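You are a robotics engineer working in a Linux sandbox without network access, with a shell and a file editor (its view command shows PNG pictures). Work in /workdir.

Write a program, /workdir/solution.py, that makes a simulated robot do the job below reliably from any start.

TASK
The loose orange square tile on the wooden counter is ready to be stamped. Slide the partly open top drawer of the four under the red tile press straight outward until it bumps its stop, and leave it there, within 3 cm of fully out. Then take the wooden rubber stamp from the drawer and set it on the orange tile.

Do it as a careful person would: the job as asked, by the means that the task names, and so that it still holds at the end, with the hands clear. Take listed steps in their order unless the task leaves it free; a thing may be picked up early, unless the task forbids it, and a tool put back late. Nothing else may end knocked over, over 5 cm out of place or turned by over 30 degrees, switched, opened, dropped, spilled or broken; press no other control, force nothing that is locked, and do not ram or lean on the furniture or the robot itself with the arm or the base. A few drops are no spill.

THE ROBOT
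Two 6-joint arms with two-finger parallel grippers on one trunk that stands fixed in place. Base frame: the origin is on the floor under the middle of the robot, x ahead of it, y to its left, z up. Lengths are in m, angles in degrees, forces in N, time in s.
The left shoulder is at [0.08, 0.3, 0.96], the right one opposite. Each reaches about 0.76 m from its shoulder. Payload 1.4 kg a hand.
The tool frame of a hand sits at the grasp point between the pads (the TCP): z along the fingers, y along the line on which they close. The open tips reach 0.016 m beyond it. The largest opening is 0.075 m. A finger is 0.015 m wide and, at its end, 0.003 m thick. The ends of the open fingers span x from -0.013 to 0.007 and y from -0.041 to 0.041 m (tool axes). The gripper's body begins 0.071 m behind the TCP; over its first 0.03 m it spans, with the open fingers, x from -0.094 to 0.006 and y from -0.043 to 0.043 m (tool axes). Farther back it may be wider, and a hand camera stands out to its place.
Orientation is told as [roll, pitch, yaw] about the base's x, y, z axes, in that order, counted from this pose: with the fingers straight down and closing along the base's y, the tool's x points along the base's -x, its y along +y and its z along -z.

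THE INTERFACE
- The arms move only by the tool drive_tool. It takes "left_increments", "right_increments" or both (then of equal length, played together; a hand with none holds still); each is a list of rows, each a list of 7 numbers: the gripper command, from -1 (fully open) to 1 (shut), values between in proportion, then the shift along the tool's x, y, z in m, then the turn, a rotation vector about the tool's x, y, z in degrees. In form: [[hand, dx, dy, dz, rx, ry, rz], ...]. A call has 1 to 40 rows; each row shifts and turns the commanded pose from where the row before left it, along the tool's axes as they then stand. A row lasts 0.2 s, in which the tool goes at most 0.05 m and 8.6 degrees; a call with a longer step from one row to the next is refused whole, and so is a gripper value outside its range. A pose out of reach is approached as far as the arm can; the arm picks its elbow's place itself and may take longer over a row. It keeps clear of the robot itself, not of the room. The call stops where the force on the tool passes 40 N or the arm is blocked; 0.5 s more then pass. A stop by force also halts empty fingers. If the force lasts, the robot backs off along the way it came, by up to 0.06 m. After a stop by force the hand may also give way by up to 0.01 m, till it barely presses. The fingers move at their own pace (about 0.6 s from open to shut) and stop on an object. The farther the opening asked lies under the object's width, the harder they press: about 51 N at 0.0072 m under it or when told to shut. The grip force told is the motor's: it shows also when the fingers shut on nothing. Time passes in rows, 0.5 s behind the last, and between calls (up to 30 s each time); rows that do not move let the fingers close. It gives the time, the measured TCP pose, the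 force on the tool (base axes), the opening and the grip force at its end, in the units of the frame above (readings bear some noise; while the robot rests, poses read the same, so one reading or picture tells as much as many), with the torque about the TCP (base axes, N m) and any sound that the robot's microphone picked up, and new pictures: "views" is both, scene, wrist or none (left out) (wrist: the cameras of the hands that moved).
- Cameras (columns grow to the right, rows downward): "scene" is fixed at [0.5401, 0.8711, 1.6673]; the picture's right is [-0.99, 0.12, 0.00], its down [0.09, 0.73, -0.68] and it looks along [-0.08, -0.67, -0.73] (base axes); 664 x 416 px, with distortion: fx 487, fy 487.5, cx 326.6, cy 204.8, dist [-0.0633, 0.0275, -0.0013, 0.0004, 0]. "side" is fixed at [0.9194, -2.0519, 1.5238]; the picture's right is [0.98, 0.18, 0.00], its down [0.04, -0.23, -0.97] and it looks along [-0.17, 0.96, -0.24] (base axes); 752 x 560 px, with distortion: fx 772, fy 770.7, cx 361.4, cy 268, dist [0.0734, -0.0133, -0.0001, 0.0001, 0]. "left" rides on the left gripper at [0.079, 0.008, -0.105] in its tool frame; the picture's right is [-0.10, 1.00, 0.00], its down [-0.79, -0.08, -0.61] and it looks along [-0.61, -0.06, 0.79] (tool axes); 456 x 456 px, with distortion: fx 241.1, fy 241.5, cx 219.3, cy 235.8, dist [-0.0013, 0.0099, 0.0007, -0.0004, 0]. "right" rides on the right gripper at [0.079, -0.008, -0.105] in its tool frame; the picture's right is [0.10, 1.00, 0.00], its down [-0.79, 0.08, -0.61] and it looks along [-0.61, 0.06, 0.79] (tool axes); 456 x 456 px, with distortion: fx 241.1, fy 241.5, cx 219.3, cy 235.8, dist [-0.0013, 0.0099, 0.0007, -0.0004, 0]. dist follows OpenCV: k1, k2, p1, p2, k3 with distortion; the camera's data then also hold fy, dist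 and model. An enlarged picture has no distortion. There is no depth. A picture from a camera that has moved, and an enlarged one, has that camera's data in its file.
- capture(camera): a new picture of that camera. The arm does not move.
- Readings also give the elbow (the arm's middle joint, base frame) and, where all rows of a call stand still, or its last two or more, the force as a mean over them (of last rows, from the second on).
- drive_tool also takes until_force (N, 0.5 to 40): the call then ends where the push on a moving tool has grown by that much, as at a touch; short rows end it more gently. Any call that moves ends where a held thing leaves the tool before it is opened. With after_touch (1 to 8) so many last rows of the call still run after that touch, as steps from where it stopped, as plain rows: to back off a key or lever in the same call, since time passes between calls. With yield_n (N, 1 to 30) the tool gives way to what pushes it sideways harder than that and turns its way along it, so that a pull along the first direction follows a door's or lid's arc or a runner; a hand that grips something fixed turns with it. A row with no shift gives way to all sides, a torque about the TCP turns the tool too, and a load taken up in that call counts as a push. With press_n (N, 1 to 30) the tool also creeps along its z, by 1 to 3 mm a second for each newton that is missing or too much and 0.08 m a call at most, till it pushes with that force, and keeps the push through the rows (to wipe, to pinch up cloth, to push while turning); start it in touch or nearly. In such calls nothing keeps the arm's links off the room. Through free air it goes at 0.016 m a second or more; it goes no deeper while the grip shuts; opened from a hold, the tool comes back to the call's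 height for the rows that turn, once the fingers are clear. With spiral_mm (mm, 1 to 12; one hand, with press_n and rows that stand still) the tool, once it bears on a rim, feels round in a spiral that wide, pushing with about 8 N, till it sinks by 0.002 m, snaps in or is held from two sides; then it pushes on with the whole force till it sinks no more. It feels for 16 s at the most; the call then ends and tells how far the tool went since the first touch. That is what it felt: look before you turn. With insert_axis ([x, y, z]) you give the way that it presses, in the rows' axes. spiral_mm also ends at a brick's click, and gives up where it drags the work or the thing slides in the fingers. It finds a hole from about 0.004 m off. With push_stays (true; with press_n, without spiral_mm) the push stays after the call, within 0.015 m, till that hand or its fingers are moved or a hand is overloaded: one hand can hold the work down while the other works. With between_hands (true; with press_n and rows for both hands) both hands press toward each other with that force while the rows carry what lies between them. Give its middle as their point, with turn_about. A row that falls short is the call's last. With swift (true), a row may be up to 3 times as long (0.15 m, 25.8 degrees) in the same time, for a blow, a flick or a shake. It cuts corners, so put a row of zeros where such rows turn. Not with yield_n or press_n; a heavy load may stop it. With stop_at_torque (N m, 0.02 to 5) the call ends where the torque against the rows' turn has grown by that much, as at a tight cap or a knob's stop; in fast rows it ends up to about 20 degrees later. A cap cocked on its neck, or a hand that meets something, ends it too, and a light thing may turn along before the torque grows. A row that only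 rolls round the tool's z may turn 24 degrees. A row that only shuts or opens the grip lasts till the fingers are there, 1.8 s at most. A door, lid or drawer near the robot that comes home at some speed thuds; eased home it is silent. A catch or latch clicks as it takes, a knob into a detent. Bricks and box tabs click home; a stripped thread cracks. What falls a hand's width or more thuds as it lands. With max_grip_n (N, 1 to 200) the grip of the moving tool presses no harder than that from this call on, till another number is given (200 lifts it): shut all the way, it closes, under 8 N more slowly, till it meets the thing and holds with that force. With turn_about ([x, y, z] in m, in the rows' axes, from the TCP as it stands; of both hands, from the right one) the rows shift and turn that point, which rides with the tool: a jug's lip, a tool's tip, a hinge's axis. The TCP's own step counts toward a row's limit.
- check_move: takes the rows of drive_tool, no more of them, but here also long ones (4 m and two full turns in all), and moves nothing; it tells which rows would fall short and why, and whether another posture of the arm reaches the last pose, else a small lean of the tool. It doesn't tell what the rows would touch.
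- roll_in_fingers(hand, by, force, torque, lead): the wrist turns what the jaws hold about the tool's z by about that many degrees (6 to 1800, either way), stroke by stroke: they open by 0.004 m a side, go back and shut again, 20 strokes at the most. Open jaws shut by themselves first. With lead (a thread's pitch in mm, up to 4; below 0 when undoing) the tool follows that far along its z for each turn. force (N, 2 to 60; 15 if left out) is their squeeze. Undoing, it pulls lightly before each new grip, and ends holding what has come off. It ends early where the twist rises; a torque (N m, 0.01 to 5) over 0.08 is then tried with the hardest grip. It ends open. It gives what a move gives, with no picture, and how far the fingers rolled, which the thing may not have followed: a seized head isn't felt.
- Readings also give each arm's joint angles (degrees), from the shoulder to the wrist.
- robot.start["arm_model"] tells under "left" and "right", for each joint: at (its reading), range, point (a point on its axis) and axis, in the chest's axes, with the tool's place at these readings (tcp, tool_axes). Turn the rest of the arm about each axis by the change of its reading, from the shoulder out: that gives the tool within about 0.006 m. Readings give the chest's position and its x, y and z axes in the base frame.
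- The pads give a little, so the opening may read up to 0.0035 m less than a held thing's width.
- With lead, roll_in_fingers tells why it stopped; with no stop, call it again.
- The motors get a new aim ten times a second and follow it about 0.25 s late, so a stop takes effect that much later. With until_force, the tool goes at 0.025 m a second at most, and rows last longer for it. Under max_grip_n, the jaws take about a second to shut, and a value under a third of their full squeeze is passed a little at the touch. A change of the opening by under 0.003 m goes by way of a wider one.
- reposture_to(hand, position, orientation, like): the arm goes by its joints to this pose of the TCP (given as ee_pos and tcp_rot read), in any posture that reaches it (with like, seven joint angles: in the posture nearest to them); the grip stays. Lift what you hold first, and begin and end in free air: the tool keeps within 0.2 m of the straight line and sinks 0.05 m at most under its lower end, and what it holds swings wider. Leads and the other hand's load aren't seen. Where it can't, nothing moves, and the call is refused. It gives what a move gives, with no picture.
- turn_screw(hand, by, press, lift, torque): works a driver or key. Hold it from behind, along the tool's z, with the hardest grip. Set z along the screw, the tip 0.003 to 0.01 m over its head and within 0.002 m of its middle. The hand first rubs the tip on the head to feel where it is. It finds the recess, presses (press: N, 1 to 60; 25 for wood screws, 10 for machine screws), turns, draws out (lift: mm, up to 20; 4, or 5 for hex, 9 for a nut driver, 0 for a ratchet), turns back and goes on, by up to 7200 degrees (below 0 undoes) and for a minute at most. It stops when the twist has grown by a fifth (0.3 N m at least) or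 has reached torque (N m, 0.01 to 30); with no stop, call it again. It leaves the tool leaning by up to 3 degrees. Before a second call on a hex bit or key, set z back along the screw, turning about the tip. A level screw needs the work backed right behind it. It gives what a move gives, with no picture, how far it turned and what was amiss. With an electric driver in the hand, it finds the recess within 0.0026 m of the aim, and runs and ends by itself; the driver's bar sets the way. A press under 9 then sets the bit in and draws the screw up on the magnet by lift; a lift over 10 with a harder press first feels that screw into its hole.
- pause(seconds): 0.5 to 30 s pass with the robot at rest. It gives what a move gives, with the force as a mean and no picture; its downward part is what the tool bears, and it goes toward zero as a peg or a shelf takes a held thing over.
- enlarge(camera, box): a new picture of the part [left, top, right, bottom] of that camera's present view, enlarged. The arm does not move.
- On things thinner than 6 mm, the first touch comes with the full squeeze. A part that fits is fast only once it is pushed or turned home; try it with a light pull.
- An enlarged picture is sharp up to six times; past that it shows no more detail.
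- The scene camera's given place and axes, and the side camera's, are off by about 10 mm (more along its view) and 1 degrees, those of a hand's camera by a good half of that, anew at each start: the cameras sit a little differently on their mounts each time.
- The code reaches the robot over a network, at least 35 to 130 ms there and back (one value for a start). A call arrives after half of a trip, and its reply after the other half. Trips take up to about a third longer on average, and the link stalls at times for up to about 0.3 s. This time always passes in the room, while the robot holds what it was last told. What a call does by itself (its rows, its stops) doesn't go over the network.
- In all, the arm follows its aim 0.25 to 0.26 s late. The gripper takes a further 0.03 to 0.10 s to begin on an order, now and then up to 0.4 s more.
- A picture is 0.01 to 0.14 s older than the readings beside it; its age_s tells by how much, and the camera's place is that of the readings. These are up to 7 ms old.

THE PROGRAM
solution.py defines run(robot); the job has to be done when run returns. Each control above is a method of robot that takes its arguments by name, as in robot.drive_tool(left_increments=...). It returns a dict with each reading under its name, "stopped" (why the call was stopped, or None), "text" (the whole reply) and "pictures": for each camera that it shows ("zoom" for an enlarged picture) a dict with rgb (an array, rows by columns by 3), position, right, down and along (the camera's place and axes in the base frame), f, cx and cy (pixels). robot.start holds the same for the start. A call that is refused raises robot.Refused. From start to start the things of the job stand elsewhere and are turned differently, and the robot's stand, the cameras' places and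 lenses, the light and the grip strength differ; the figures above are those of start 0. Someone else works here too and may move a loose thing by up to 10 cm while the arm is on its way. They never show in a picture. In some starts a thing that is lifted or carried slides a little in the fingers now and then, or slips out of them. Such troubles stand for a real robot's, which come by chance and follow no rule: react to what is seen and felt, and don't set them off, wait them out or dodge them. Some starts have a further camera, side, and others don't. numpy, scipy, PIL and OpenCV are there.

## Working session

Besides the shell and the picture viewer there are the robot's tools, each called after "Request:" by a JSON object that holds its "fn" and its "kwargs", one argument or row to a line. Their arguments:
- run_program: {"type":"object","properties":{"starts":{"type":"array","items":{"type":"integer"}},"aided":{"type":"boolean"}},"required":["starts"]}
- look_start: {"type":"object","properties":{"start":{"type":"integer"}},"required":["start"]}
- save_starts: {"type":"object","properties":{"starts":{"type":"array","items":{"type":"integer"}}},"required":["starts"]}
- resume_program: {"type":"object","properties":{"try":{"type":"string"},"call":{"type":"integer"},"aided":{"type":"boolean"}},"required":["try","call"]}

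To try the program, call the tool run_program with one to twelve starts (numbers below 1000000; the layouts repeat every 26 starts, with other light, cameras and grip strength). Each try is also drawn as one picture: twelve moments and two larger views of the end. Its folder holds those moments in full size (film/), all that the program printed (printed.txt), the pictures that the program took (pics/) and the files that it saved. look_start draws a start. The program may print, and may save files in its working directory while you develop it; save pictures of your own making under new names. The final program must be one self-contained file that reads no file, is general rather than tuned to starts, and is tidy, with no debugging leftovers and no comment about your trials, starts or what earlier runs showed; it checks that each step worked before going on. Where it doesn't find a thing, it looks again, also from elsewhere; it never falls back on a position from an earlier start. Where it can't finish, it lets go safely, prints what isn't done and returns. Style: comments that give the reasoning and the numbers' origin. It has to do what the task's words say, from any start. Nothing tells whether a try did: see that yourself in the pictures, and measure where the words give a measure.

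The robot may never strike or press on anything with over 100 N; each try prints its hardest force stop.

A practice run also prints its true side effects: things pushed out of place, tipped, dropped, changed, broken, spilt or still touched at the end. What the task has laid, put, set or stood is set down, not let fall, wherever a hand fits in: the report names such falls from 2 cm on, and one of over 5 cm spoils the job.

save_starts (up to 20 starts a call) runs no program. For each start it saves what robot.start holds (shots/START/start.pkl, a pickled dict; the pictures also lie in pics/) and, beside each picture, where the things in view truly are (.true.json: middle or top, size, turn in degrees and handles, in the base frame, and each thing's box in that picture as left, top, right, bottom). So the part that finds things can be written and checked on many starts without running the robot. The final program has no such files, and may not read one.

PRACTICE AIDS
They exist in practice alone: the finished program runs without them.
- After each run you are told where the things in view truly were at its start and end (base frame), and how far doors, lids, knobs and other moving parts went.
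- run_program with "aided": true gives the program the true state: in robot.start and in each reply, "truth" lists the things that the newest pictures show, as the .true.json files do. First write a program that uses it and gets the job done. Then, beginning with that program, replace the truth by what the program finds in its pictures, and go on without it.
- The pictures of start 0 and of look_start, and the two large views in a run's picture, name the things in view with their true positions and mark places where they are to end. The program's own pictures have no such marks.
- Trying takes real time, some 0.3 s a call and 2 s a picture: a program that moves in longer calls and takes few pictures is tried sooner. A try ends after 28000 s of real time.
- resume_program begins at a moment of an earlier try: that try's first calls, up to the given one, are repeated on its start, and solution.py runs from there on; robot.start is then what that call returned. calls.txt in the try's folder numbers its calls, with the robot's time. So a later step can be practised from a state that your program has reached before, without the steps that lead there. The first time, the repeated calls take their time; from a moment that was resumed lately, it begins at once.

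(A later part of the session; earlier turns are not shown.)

View /workdir/dev/v.png

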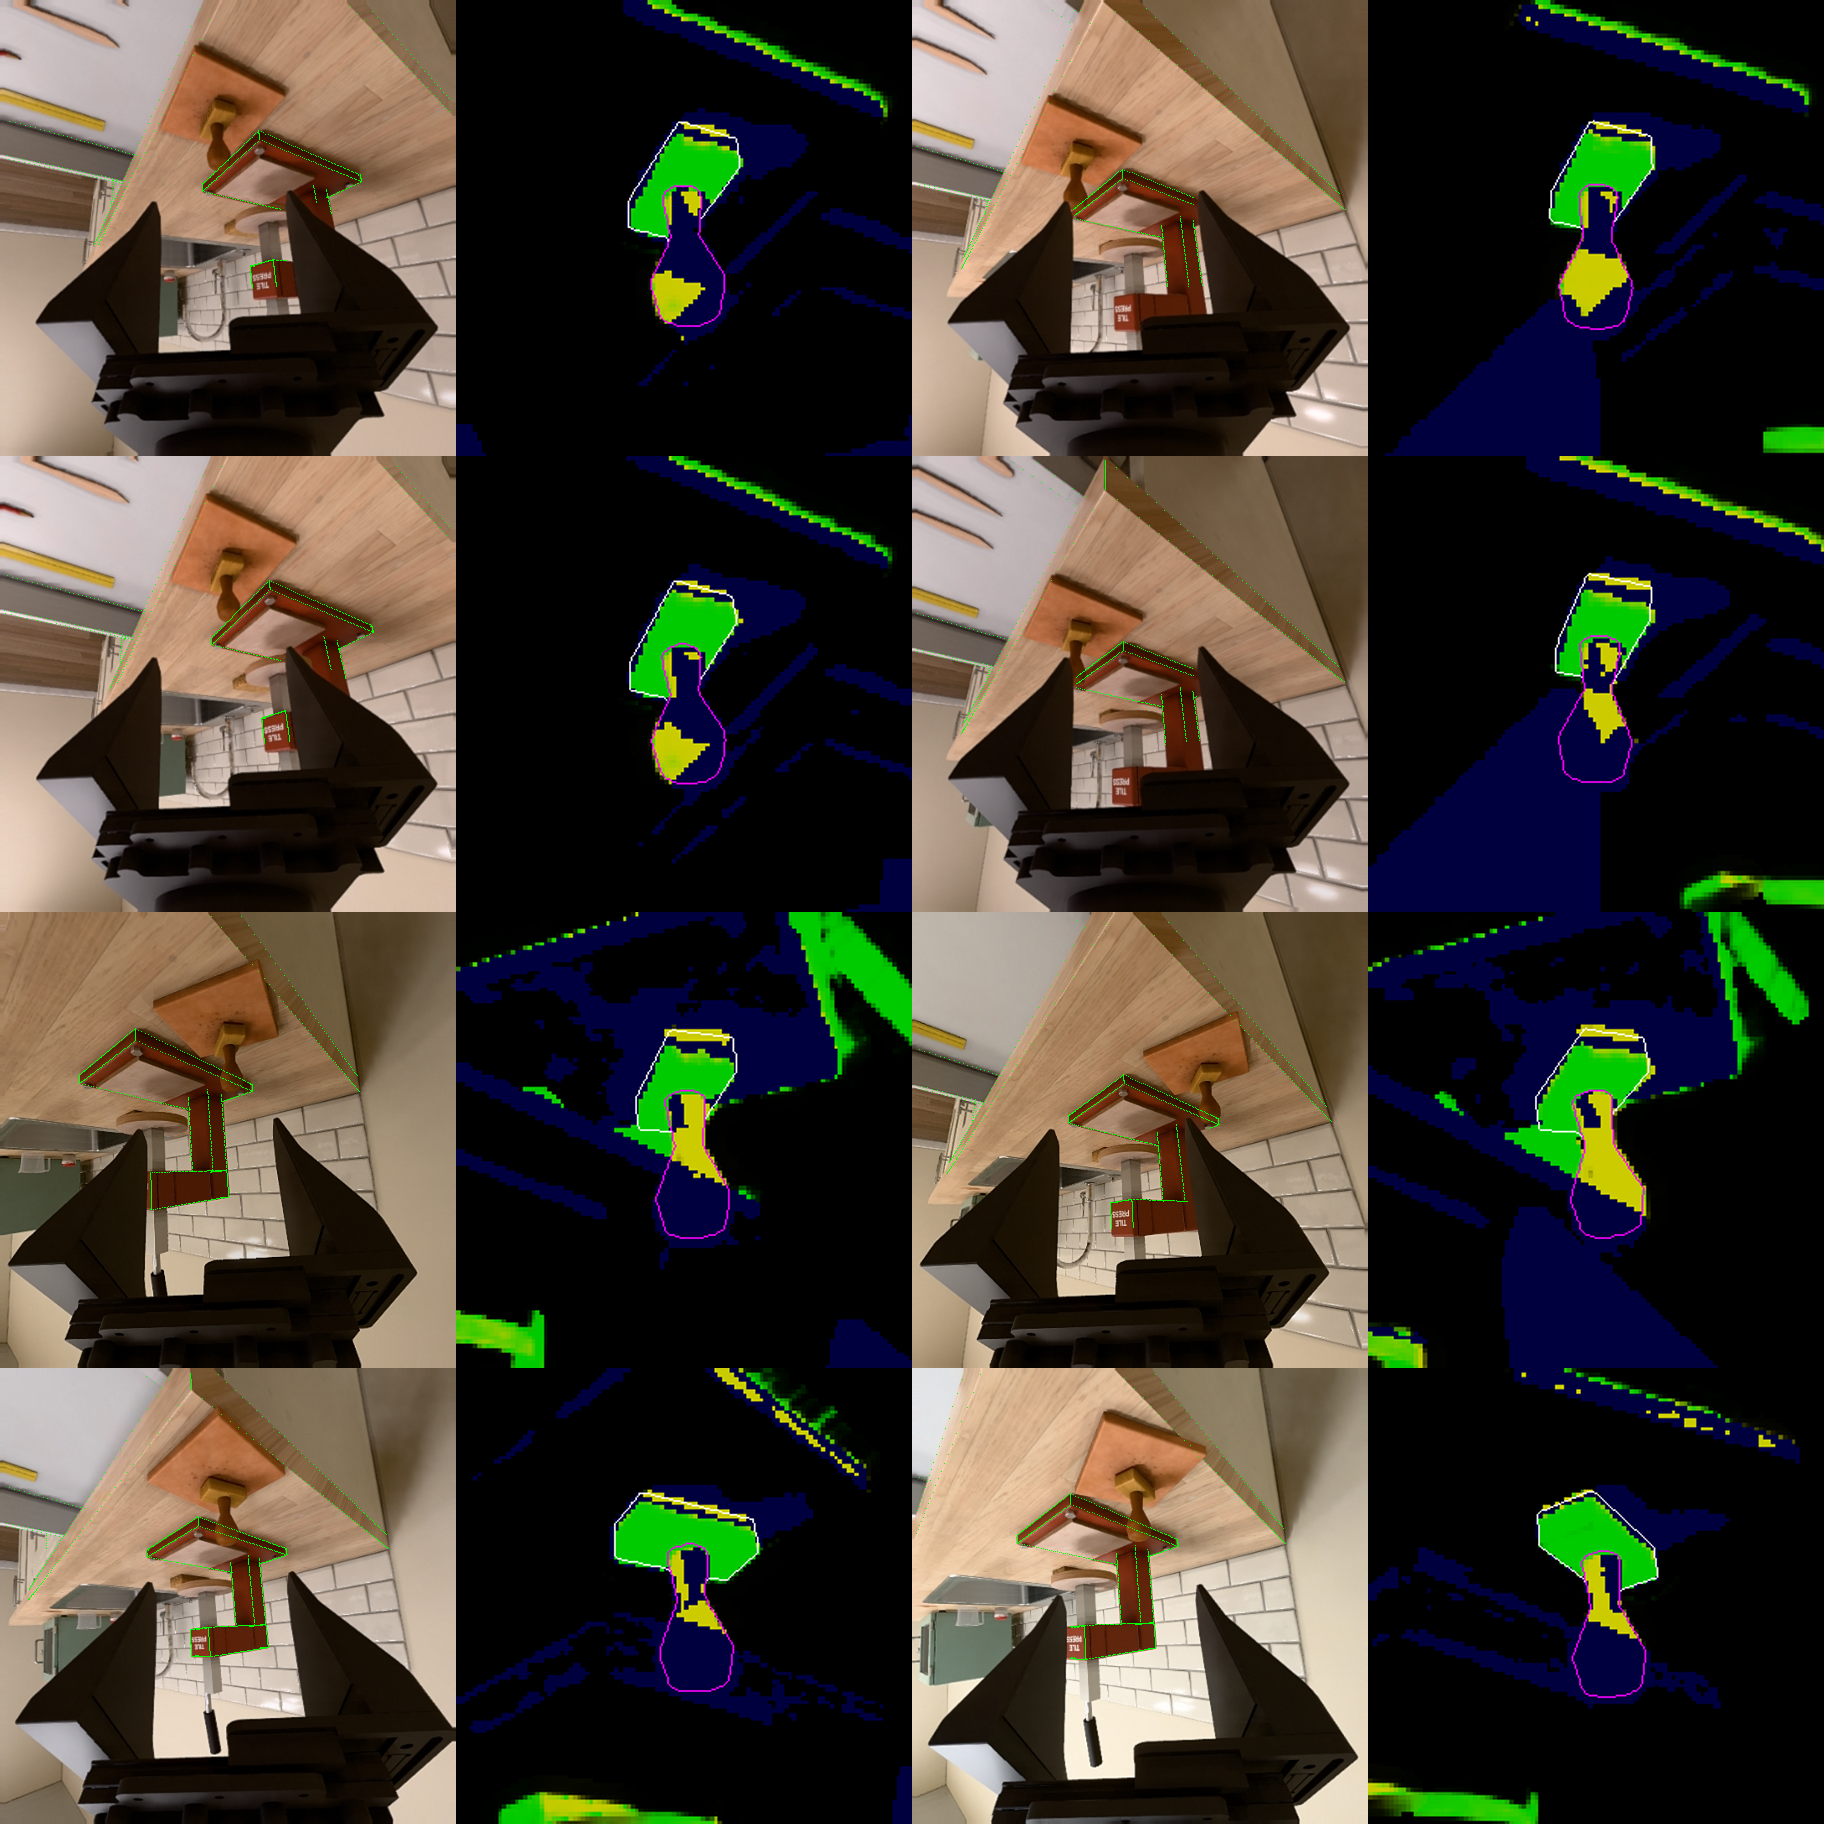

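Request:
{"fn": "run_program", "kwargs": {
  "starts": [41,26,27,29,31,32],
  "aided": true
}}

```text
start 41: the program ran to its end; ended at 95 s after 49 calls; force stops 0; side effects: none; picture: runs/012_start41/film.png
truly, at the start (base frame, m): top counter drawer middle [0.89, 0.207, 0.779], slid to 0.1 (shut 0.0, open 0.475); terracotta tile middle [0.732, 0.367, 0.915], turned 66.0 degrees; pointed wooden modelling tool middle [0.772, 0.231, 0.762], turned 47.0 degrees
truly, at the end (base frame, m): top counter drawer middle [0.625, -0.058, 0.779], slid to 0.475 (shut 0.0, open 0.475); rubber stamp middle [0.74, 0.368, 0.956], turned 36.0 degrees; terracotta tile middle [0.732, 0.367, 0.915], turned 66.0 degrees; press ram middle [0.891, 0.283, 1.048], slid to -0.0 (shut 0.0, open 0.05); press lever middle [0.986, 0.271, 1.218], turned to -0.0 degrees (shut 0.0, open 100.0)
truly, parts that move: top counter drawer slides from 0 (shut) to 475 (open) mm: 100 at the start, 100 to 475 on the way, 475 at the end; press ram slides from 0 (shut) to 50 (open) mm: -0 at the start, -0 to -0 on the way, -0 at the end; second counter drawer slides from 0 (shut) to 475 (open) mm: 0 at the start, 0 to 0 on the way, 0 at the end; third counter drawer slides from 0 (shut) to 475 (open) mm: 0 at the start, 0 to 0 on the way, 0 at the end; press lever turns from 0 (shut) to 100 (open) degrees: -0 at the start, -0 to -0 on the way, -0 at the end
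The drawer is out at its stop and the stamp stands on the tile.

start 26: the program ran to its end; ended at 108 s after 54 calls; force stops 0; side effects: none; picture: runs/012_start26/film.png
truly, at the start (base frame, m): top counter drawer middle [0.784, 0.242, 0.779], slid to 0.1 (shut 0.0, open 0.475); rubber stamp middle [0.957, 0.362, 0.795], turned 34.0 degrees; terracotta tile middle [0.627, 0.407, 0.915], turned -14.0 degrees; press ram middle [0.785, 0.318, 1.048], slid to -0.0 (shut 0.0, open 0.05); pencil middle [0.795, 0.182, 0.763], turned 48.0 degrees
truly, at the end (base frame, m): top counter drawer middle [0.519, -0.023, 0.779], slid to 0.4749 (shut 0.0, open 0.475); rubber stamp middle [0.633, 0.412, 0.956], turned 65.0 degrees; terracotta tile middle [0.629, 0.408, 0.915], turned -14.0 degrees; press ram middle [0.785, 0.318, 1.048], slid to -0.0 (shut 0.0, open 0.05); press lever middle [0.88, 0.307, 1.218], turned to -0.0 degrees (shut 0.0, open 100.0); round-end wooden modelling tool middle [0.478, 0.163, 0.762], turned 45.0 degrees; pointed wooden modelling tool middle [0.52, 0.12, 0.762], turned 47.0 degrees; pencil middle [0.53, -0.083, 0.763], turned 48.0 degrees
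truly, parts that move: top counter drawer slides from 0 (shut) to 475 (open) mm: 100 at the start, 100 to 475 on the way, 474.9 at the end; press ram slides from 0 (shut) to 50 (open) mm: -0 at the start, -0 to -0 on the way, -0 at the end; second counter drawer slides from 0 (shut) to 475 (open) mm: 0 at the start, 0 to 0 on the way, 0 at the end; third counter drawer slides from 0 (shut) to 475 (open) mm: 0 at the start, 0 to 0 on the way, 0 at the end; press lever turns from 0 (shut) to 100 (open) degrees: -0 at the start, -0 to -0 on the way, -0 at the end
The drawer is out at its stop and the stamp stands on the tile.

start 27: the program ran to its end; ended at 94 s after 50 calls; force stops 0; side effects: none; picture: runs/012_start27/film.png
truly, at the start (base frame, m): top counter drawer middle [0.784, 0.242, 0.779], slid to 0.1 (shut 0.0, open 0.475); terracotta tile middle [0.598, 0.381, 0.915], turned -52.0 degrees; round-end wooden modelling tool middle [0.68, 0.298, 0.762], turned 45.0 degrees; pointed wooden modelling tool middle [0.722, 0.255, 0.762], turned 47.0 degrees; slant-end wooden modelling tool middle [0.764, 0.213, 0.762], turned 49.0 degrees; press ram middle [0.785, 0.318, 1.048], slid to -0.0 (shut 0.0, open 0.05); small ring mould middle [0.724, 0.366, 0.632], turned 45.0 degrees; pencil middle [0.795, 0.182, 0.763], turned 48.0 degrees
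truly, at the end (base frame, m): top counter drawer middle [0.519, -0.023, 0.779], slid to 0.4749 (shut 0.0, open 0.475); rubber stamp middle [0.597, 0.38, 0.956], turned -59.0 degrees; terracotta tile middle [0.598, 0.381, 0.915], turned -52.0 degrees; press ram middle [0.785, 0.318, 1.048], slid to -0.0 (shut 0.0, open 0.05); press lever middle [0.88, 0.307, 1.218], turned to -0.0 degrees (shut 0.0, open 100.0); pencil middle [0.53, -0.083, 0.763], turned 48.0 degrees; slant-end wooden modelling tool middle [0.499, -0.052, 0.762], turned 49.0 degrees
truly, parts that move: top counter drawer slides from 0 (shut) to 475 (open) mm: 100 at the start, 100 to 475 on the way, 474.9 at the end; press ram slides from 0 (shut) to 50 (open) mm: -0 at the start, -0 to -0 on the way, -0 at the end; second counter drawer slides from 0 (shut) to 475 (open) mm: 0 at the start, 0 to 0 on the way, 0 at the end; third counter drawer slides from 0 (shut) to 475 (open) mm: 0 at the start, 0 to 0 on the way, 0 at the end; press lever turns from 0 (shut) to 100 (open) degrees: -0 at the start, -0 to -0 on the way, -0 at the end
The drawer is out at its stop and the stamp stands on the tile.

start 29: the program ran to its end; ended at 89 s after 49 calls; force stops 0; side effects: none; picture: runs/012_start29/film.png
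truly, at the start (base frame, m): top counter drawer middle [0.854, 0.242, 0.779], slid to 0.1 (shut 0.0, open 0.475); rubber stamp middle [0.873, 0.291, 0.795], turned 89.0 degrees; terracotta tile middle [0.687, 0.376, 0.915], turned 146.0 degrees; pointed wooden modelling tool middle [0.715, 0.244, 0.762], turned 47.0 degrees; slant-end wooden modelling tool middle [0.757, 0.202, 0.762], turned 49.0 degrees
truly, at the end (base frame, m): top counter drawer middle [0.589, -0.023, 0.779], slid to 0.475 (shut 0.0, open 0.475); rubber stamp middle [0.693, 0.382, 0.956], turned 110.0 degrees; terracotta tile middle [0.689, 0.376, 0.915], turned 147.0 degrees; press ram middle [0.856, 0.318, 1.048], slid to -0.0 (shut 0.0, open 0.05); press lever middle [0.951, 0.307, 1.218], turned to -0.0 degrees (shut 0.0, open 100.0); slant-end wooden modelling tool middle [0.492, -0.064, 0.762], turned 49.0 degrees
truly, parts that move: top counter drawer slides from 0 (shut) to 475 (open) mm: 100 at the start, 100 to 475 on the way, 475 at the end; press ram slides from 0 (shut) to 50 (open) mm: -0 at the start, -0 to -0 on the way, -0 at the end; second counter drawer slides from 0 (shut) to 475 (open) mm: 0 at the start, 0 to 0 on the way, 0 at the end; press lever turns from 0 (shut) to 100 (open) degrees: -0 at the start, -0 to -0 on the way, -0 at the end
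The drawer is out at its stop and the stamp stands on the tile.

start 31: the program ran to its end; ended at 136 s after 78 calls; force stops 0; side effects: none; picture: runs/012_start31/film.png
truly, at the start (base frame, m): top counter drawer middle [0.784, 0.242, 0.779], slid to 0.1 (shut 0.0, open 0.475); terracotta tile middle [0.64, 0.404, 0.915], turned 130.0 degrees; round-end wooden modelling tool middle [0.661, 0.316, 0.762], turned 45.0 degrees; pointed wooden modelling tool middle [0.704, 0.274, 0.762], turned 47.0 degrees; slant-end wooden modelling tool middle [0.746, 0.231, 0.762], turned 49.0 degrees; press ram middle [0.785, 0.318, 1.048], slid to -0.0 (shut 0.0, open 0.05); pencil middle [0.795, 0.182, 0.763], turned 48.0 degrees
truly, at the end (base frame, m): top counter drawer middle [0.519, -0.023, 0.779], slid to 0.475 (shut 0.0, open 0.475); rubber stamp middle [0.641, 0.405, 0.956], turned 49.0 degrees; terracotta tile middle [0.641, 0.404, 0.915], turned 130.0 degrees; press ram middle [0.785, 0.318, 1.048], slid to -0.0 (shut 0.0, open 0.05); press lever middle [0.88, 0.307, 1.218], turned to -0.0 degrees (shut 0.0, open 100.0); pencil middle [0.53, -0.083, 0.763], turned 48.0 degrees
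truly, parts that move: top counter drawer slides from 0 (shut) to 475 (open) mm: 100 at the start, 100 to 475 on the way, 475 at the end; press ram slides from 0 (shut) to 50 (open) mm: -0 at the start, -0 to -0 on the way, -0 at the end; second counter drawer slides from 0 (shut) to 475 (open) mm: 0 at the start, 0 to 0 on the way, 0 at the end; press lever turns from 0 (shut) to 100 (open) degrees: -0 at the start, -0 to -0 on the way, -0 at the end
The drawer is out at its stop and the stamp stands on the tile.

start 32: the program ran to its end; ended at 87 s after 48 calls; force stops 0; side effects: none; picture: runs/012_start32/film.png
truly, at the start (base frame, m): top counter drawer middle [0.784, 0.242, 0.779], slid to 0.1 (shut 0.0, open 0.475); rubber stamp middle [0.918, 0.324, 0.795], turned 13.0 degrees; terracotta tile middle [0.607, 0.388, 0.915], turned -43.0 degrees; pointed wooden modelling tool middle [0.666, 0.266, 0.762], turned 47.0 degrees; slant-end wooden modelling tool middle [0.709, 0.223, 0.762], turned 49.0 degrees; press ram middle [0.785, 0.318, 1.048], slid to -0.0 (shut 0.0, open 0.05); pencil middle [0.795, 0.182, 0.763], turned 48.0 degrees
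truly, at the end (base frame, m): top counter drawer middle [0.519, -0.023, 0.779], slid to 0.475 (shut 0.0, open 0.475); rubber stamp middle [0.608, 0.39, 0.956], turned 48.0 degrees; terracotta tile middle [0.607, 0.388, 0.915], turned -43.0 degrees; press ram middle [0.785, 0.318, 1.048], slid to -0.0 (shut 0.0, open 0.05); press lever middle [0.88, 0.307, 1.218], turned to -0.0 degrees (shut 0.0, open 100.0); pencil middle [0.53, -0.083, 0.763], turned 48.0 degrees; slant-end wooden modelling tool middle [0.443, -0.042, 0.762], turned 49.0 degrees
truly, parts that move: top counter drawer slides from 0 (shut) to 475 (open) mm: 100 at the start, 100 to 475 on the way, 475 at the end; press ram slides from 0 (shut) to 50 (open) mm: -0 at the start, -0 to -0 on the way, -0 at the end; second counter drawer slides from 0 (shut) to 475 (open) mm: 0 at the start, 0 to 0 on the way, 0 at the end; press lever turns from 0 (shut) to 100 (open) degrees: -0 at the start, -0 to -0 on the way, -0 at the end
The drawer is out at its stop and the stamp stands on the tile.
```

```bash
cd /workdir && ls && wc -l src/*.py && cat dev/sh.sh && dev/sh.sh 012_start31
```

```text
__pycache__
build.sh
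dev
pics
runs
shots
solution.py
src
start0
  219 src/a_geometry.py
  447 src/b_vision.py
  248 src/c_arm.py
  183 src/d_plan.py
  417 src/e_job.py
 1514 total
#!/bin/sh
# sh.sh run [from]
echo "== $1"; sed -n "/${2:-> close_in}/,\$p" /workdir/runs/$1/dbg.txt | grep -v "spot_tile no" | sed 's/stopped in row/row/; s/the force on the tool changed by as much as was asked; the commanded pose now lies on the row.s line, as far along as th*/F/; s/  */ /g' | cut -c1-${3:-150}
== 012_start31
 52.8 > close_in
 55.4 plan_grip az -50 dip 45 roll -0 slant 0 gap 0.034 q [ 24. 54. 73. 12. 103. 13.] 
 57.9 look l #29 fit 0.68 d [-2 5 0] mm 0.6 deg op 
 57.9 spot_stamp True ov 0.89 mid [-0.086 0.015 0.794] tilt 0 yaw 165 TRUE [-0.085 0.015 0.795] yaw -15.0 tilt 0 
 60.9 settle l err [ 0.8 -0.2 0.4] mm 0.3 deg 
 60.9 look l #32 fit 0.67 d [-2 1 0] mm 0.4 deg op 
 60.9 spot_stamp True ov 0.89 mid [-0.087 0.018 0.794] tilt 0 yaw 165 TRUE [-0.085 0.015 0.795] yaw -15.0 tilt 0 
 63.0 settle l err [ 0.1 -0.5 -0.3] mm 0.2 deg 
 64.4 open_to l 0.0251 at [-0.09 0.021 0.815] az -50 dip 45 roll -0 slant -0 
 67.3 look l #37 fit 0.66 d [ 2 -1 -1] mm 0.2 deg op 
 67.3 haul tile False w 0.0251 ov 0.91 mid [-0.098 0.036 0.816] tilt 1 yaw 165 TRUE [-0.096 0.033 0.817] yaw -15.0 tilt 2 (1.0s)
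 67.3 > carry
 76.7 look l #40 fit 0.50 d [-3 -7 -3] mm 0.3 deg op 
 76.7 spot_tile [0.158 0.214 0.921] TRUE [0.158 0.216 0.915] yaw 85.0 tilt 0 
 76.7 haul tile True w 0.0251 ov 0.74 mid [0.158 0.207 0.984] tilt 1 yaw 180 TRUE [0.155 0.212 0.989] yaw 0.0 tilt 1 (1.1s)
 76.7 > lower
 79.2 settle l err [-0.1 -2. -3. ] mm 0.2 deg 
 83.0 touch_down -> [0.155 0.215 0.972] F [6.8, 0.9, 3.1] TRUE [0.157 0.217 0.957] yaw 0.0 tilt 0 | time_s: 83.0 left_ee_pos: [0.6407, 0.4037, 0.9668]
 84.2 > put_back
 84.2 > leave_stamp
 87.8 > seek_stamp
 89.6 note REJECTED 
 89.6 look l #48 fit 0.65 d [0 0 0] mm 0.0 deg op 
 89.6 spot_stamp True ov 0.81 mid [0.132 0.231 0.957] tilt 0 yaw -2 TRUE [0.157 0.217 0.956] yaw 0.0 tilt 0 
 89.6 > seek_tile
 92.0 note REJECTED 
 92.0 look l #50 fit 0.61 d [0 0 0] mm 0.0 deg op 
 92.0 spot_tile [0.193 0.188 0.921] TRUE [0.158 0.216 0.915] yaw 85.0 tilt 0 
 92.0 > close_in
 94.2 plan_grip az -52 dip 20 roll -0 slant 0 gap 0.045 q [-15. 25. 101. -12. 70. -9.] 
 97.5 look l #53 fit 0.59 d [-1 -1 -1] mm 0.5 deg op 
 97.5 spot_stamp True ov 0.74 mid [0.149 0.222 0.957] tilt 0 yaw 60 TRUE [0.157 0.217 0.956] yaw 0.0 tilt 0 
 97.5 plan_grip az -90 dip 20 roll -0 slant -0 gap 0.051 q [-23. 48. 57. 33. 30. -42.] 
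101.8 look l #55 fit 0.55 d [0 1 1] mm 1.1 deg op 
101.8 spot_stamp True ov 0.77 mid [0.154 0.222 0.957] tilt 0 yaw 1 TRUE [0.157 0.217 0.956] yaw 0.0 tilt 0 
104.0 settle l err [ 0.5 1.9 -1.6] mm 0.3 deg 
104.0 look l #57 fit 0.58 d [2 0 0] mm 0.1 deg op 
104.0 spot_stamp True ov 0.75 mid [0.155 0.21 0.957] tilt 0 yaw 151 TRUE [0.157 0.217 0.956] yaw 0.0 tilt 0 
104.0 plan_grip az -94 dip 20 roll 0 slant 0 gap 0.051 q [-23. 58. 39. 46. 27. -47.] 
106.2 look l #59 fit 0.54 d [-3 0 0] mm 0.1 deg op 
106.2 spot_stamp True ov 0.76 mid [0.154 0.219 0.957] tilt 0 yaw 160 TRUE [0.157 0.217 0.956] yaw 0.0 tilt 0 
107.9 settle l err [-1.4 1.1 -2. ] mm 0.6 deg 
107.9 look l #61 fit 0.58 d [1 2 0] mm 0.3 deg op 
107.9 spot_stamp True ov 0.75 mid [0.153 0.213 0.957] tilt 0 yaw 131 TRUE [0.157 0.217 0.956] yaw 0.0 tilt 0 
110.1 settle l err [ 1.5 0.8 -0.7] mm 0.3 deg 
111.5 open_to l 0.0257 at [0.153 0.217 0.974] az -94 dip 20 roll -0 slant -0 
114.5 look l #66 fit 0.53 d [2 6 0] mm 0.3 deg op 
114.5 spot_tile [0.156 0.216 0.921] TRUE [0.158 0.216 0.915] yaw 85.0 tilt 0 
114.5 haul tile True w 0.0257 ov 0.83 mid [0.155 0.247 0.968] tilt 1 yaw 131 TRUE [0.157 0.243 0.969] yaw 1.0 tilt 2 (1.0s)
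114.5 > carry
118.0 look l #69 fit 0.55 d [ 2 3 -1] mm 0.2 deg op 
118.0 spot_tile [0.159 0.224 0.921] TRUE [0.158 0.216 0.915] yaw 85.0 tilt 0 
118.0 haul tile True w 0.0257 ov 0.85 mid [0.159 0.22 0.988] tilt 0 yaw 135 TRUE [0.161 0.216 0.988] yaw 4.0 tilt 0 (1.0s)
118.0 > lower
120.5 settle l err [-0.4 -0. 0.5] mm 0.4 deg 
124.2 touch_down -> [0.16 0.23 0.973] F [10.7, 6.7, 3.7] TRUE [0.16 0.216 0.957] yaw 4.0 tilt 1 | time_s: 124.2 left_ee_pos: [0.6455, 0.4049, 0.969] l
125.4 > put_back
125.4 > leave_stamp
129.4 > seek_stamp
135.1 look l #77 fit 0.62 d [-3 -7 2] mm 0.5 deg op 
135.1 spot_tile [0.16 0.213 0.921] TRUE [0.159 0.215 0.915] yaw 85.0 tilt 0 
135.1 spot_stamp True ov 0.95 mid [0.16 0.214 0.957] tilt 0 yaw 5 TRUE [0.16 0.216 0.956] yaw 4.0 tilt 0 
135.1 look r #78 fit 0.62 d [ 0 -1 1] mm 0.4 deg op 0.474 
```

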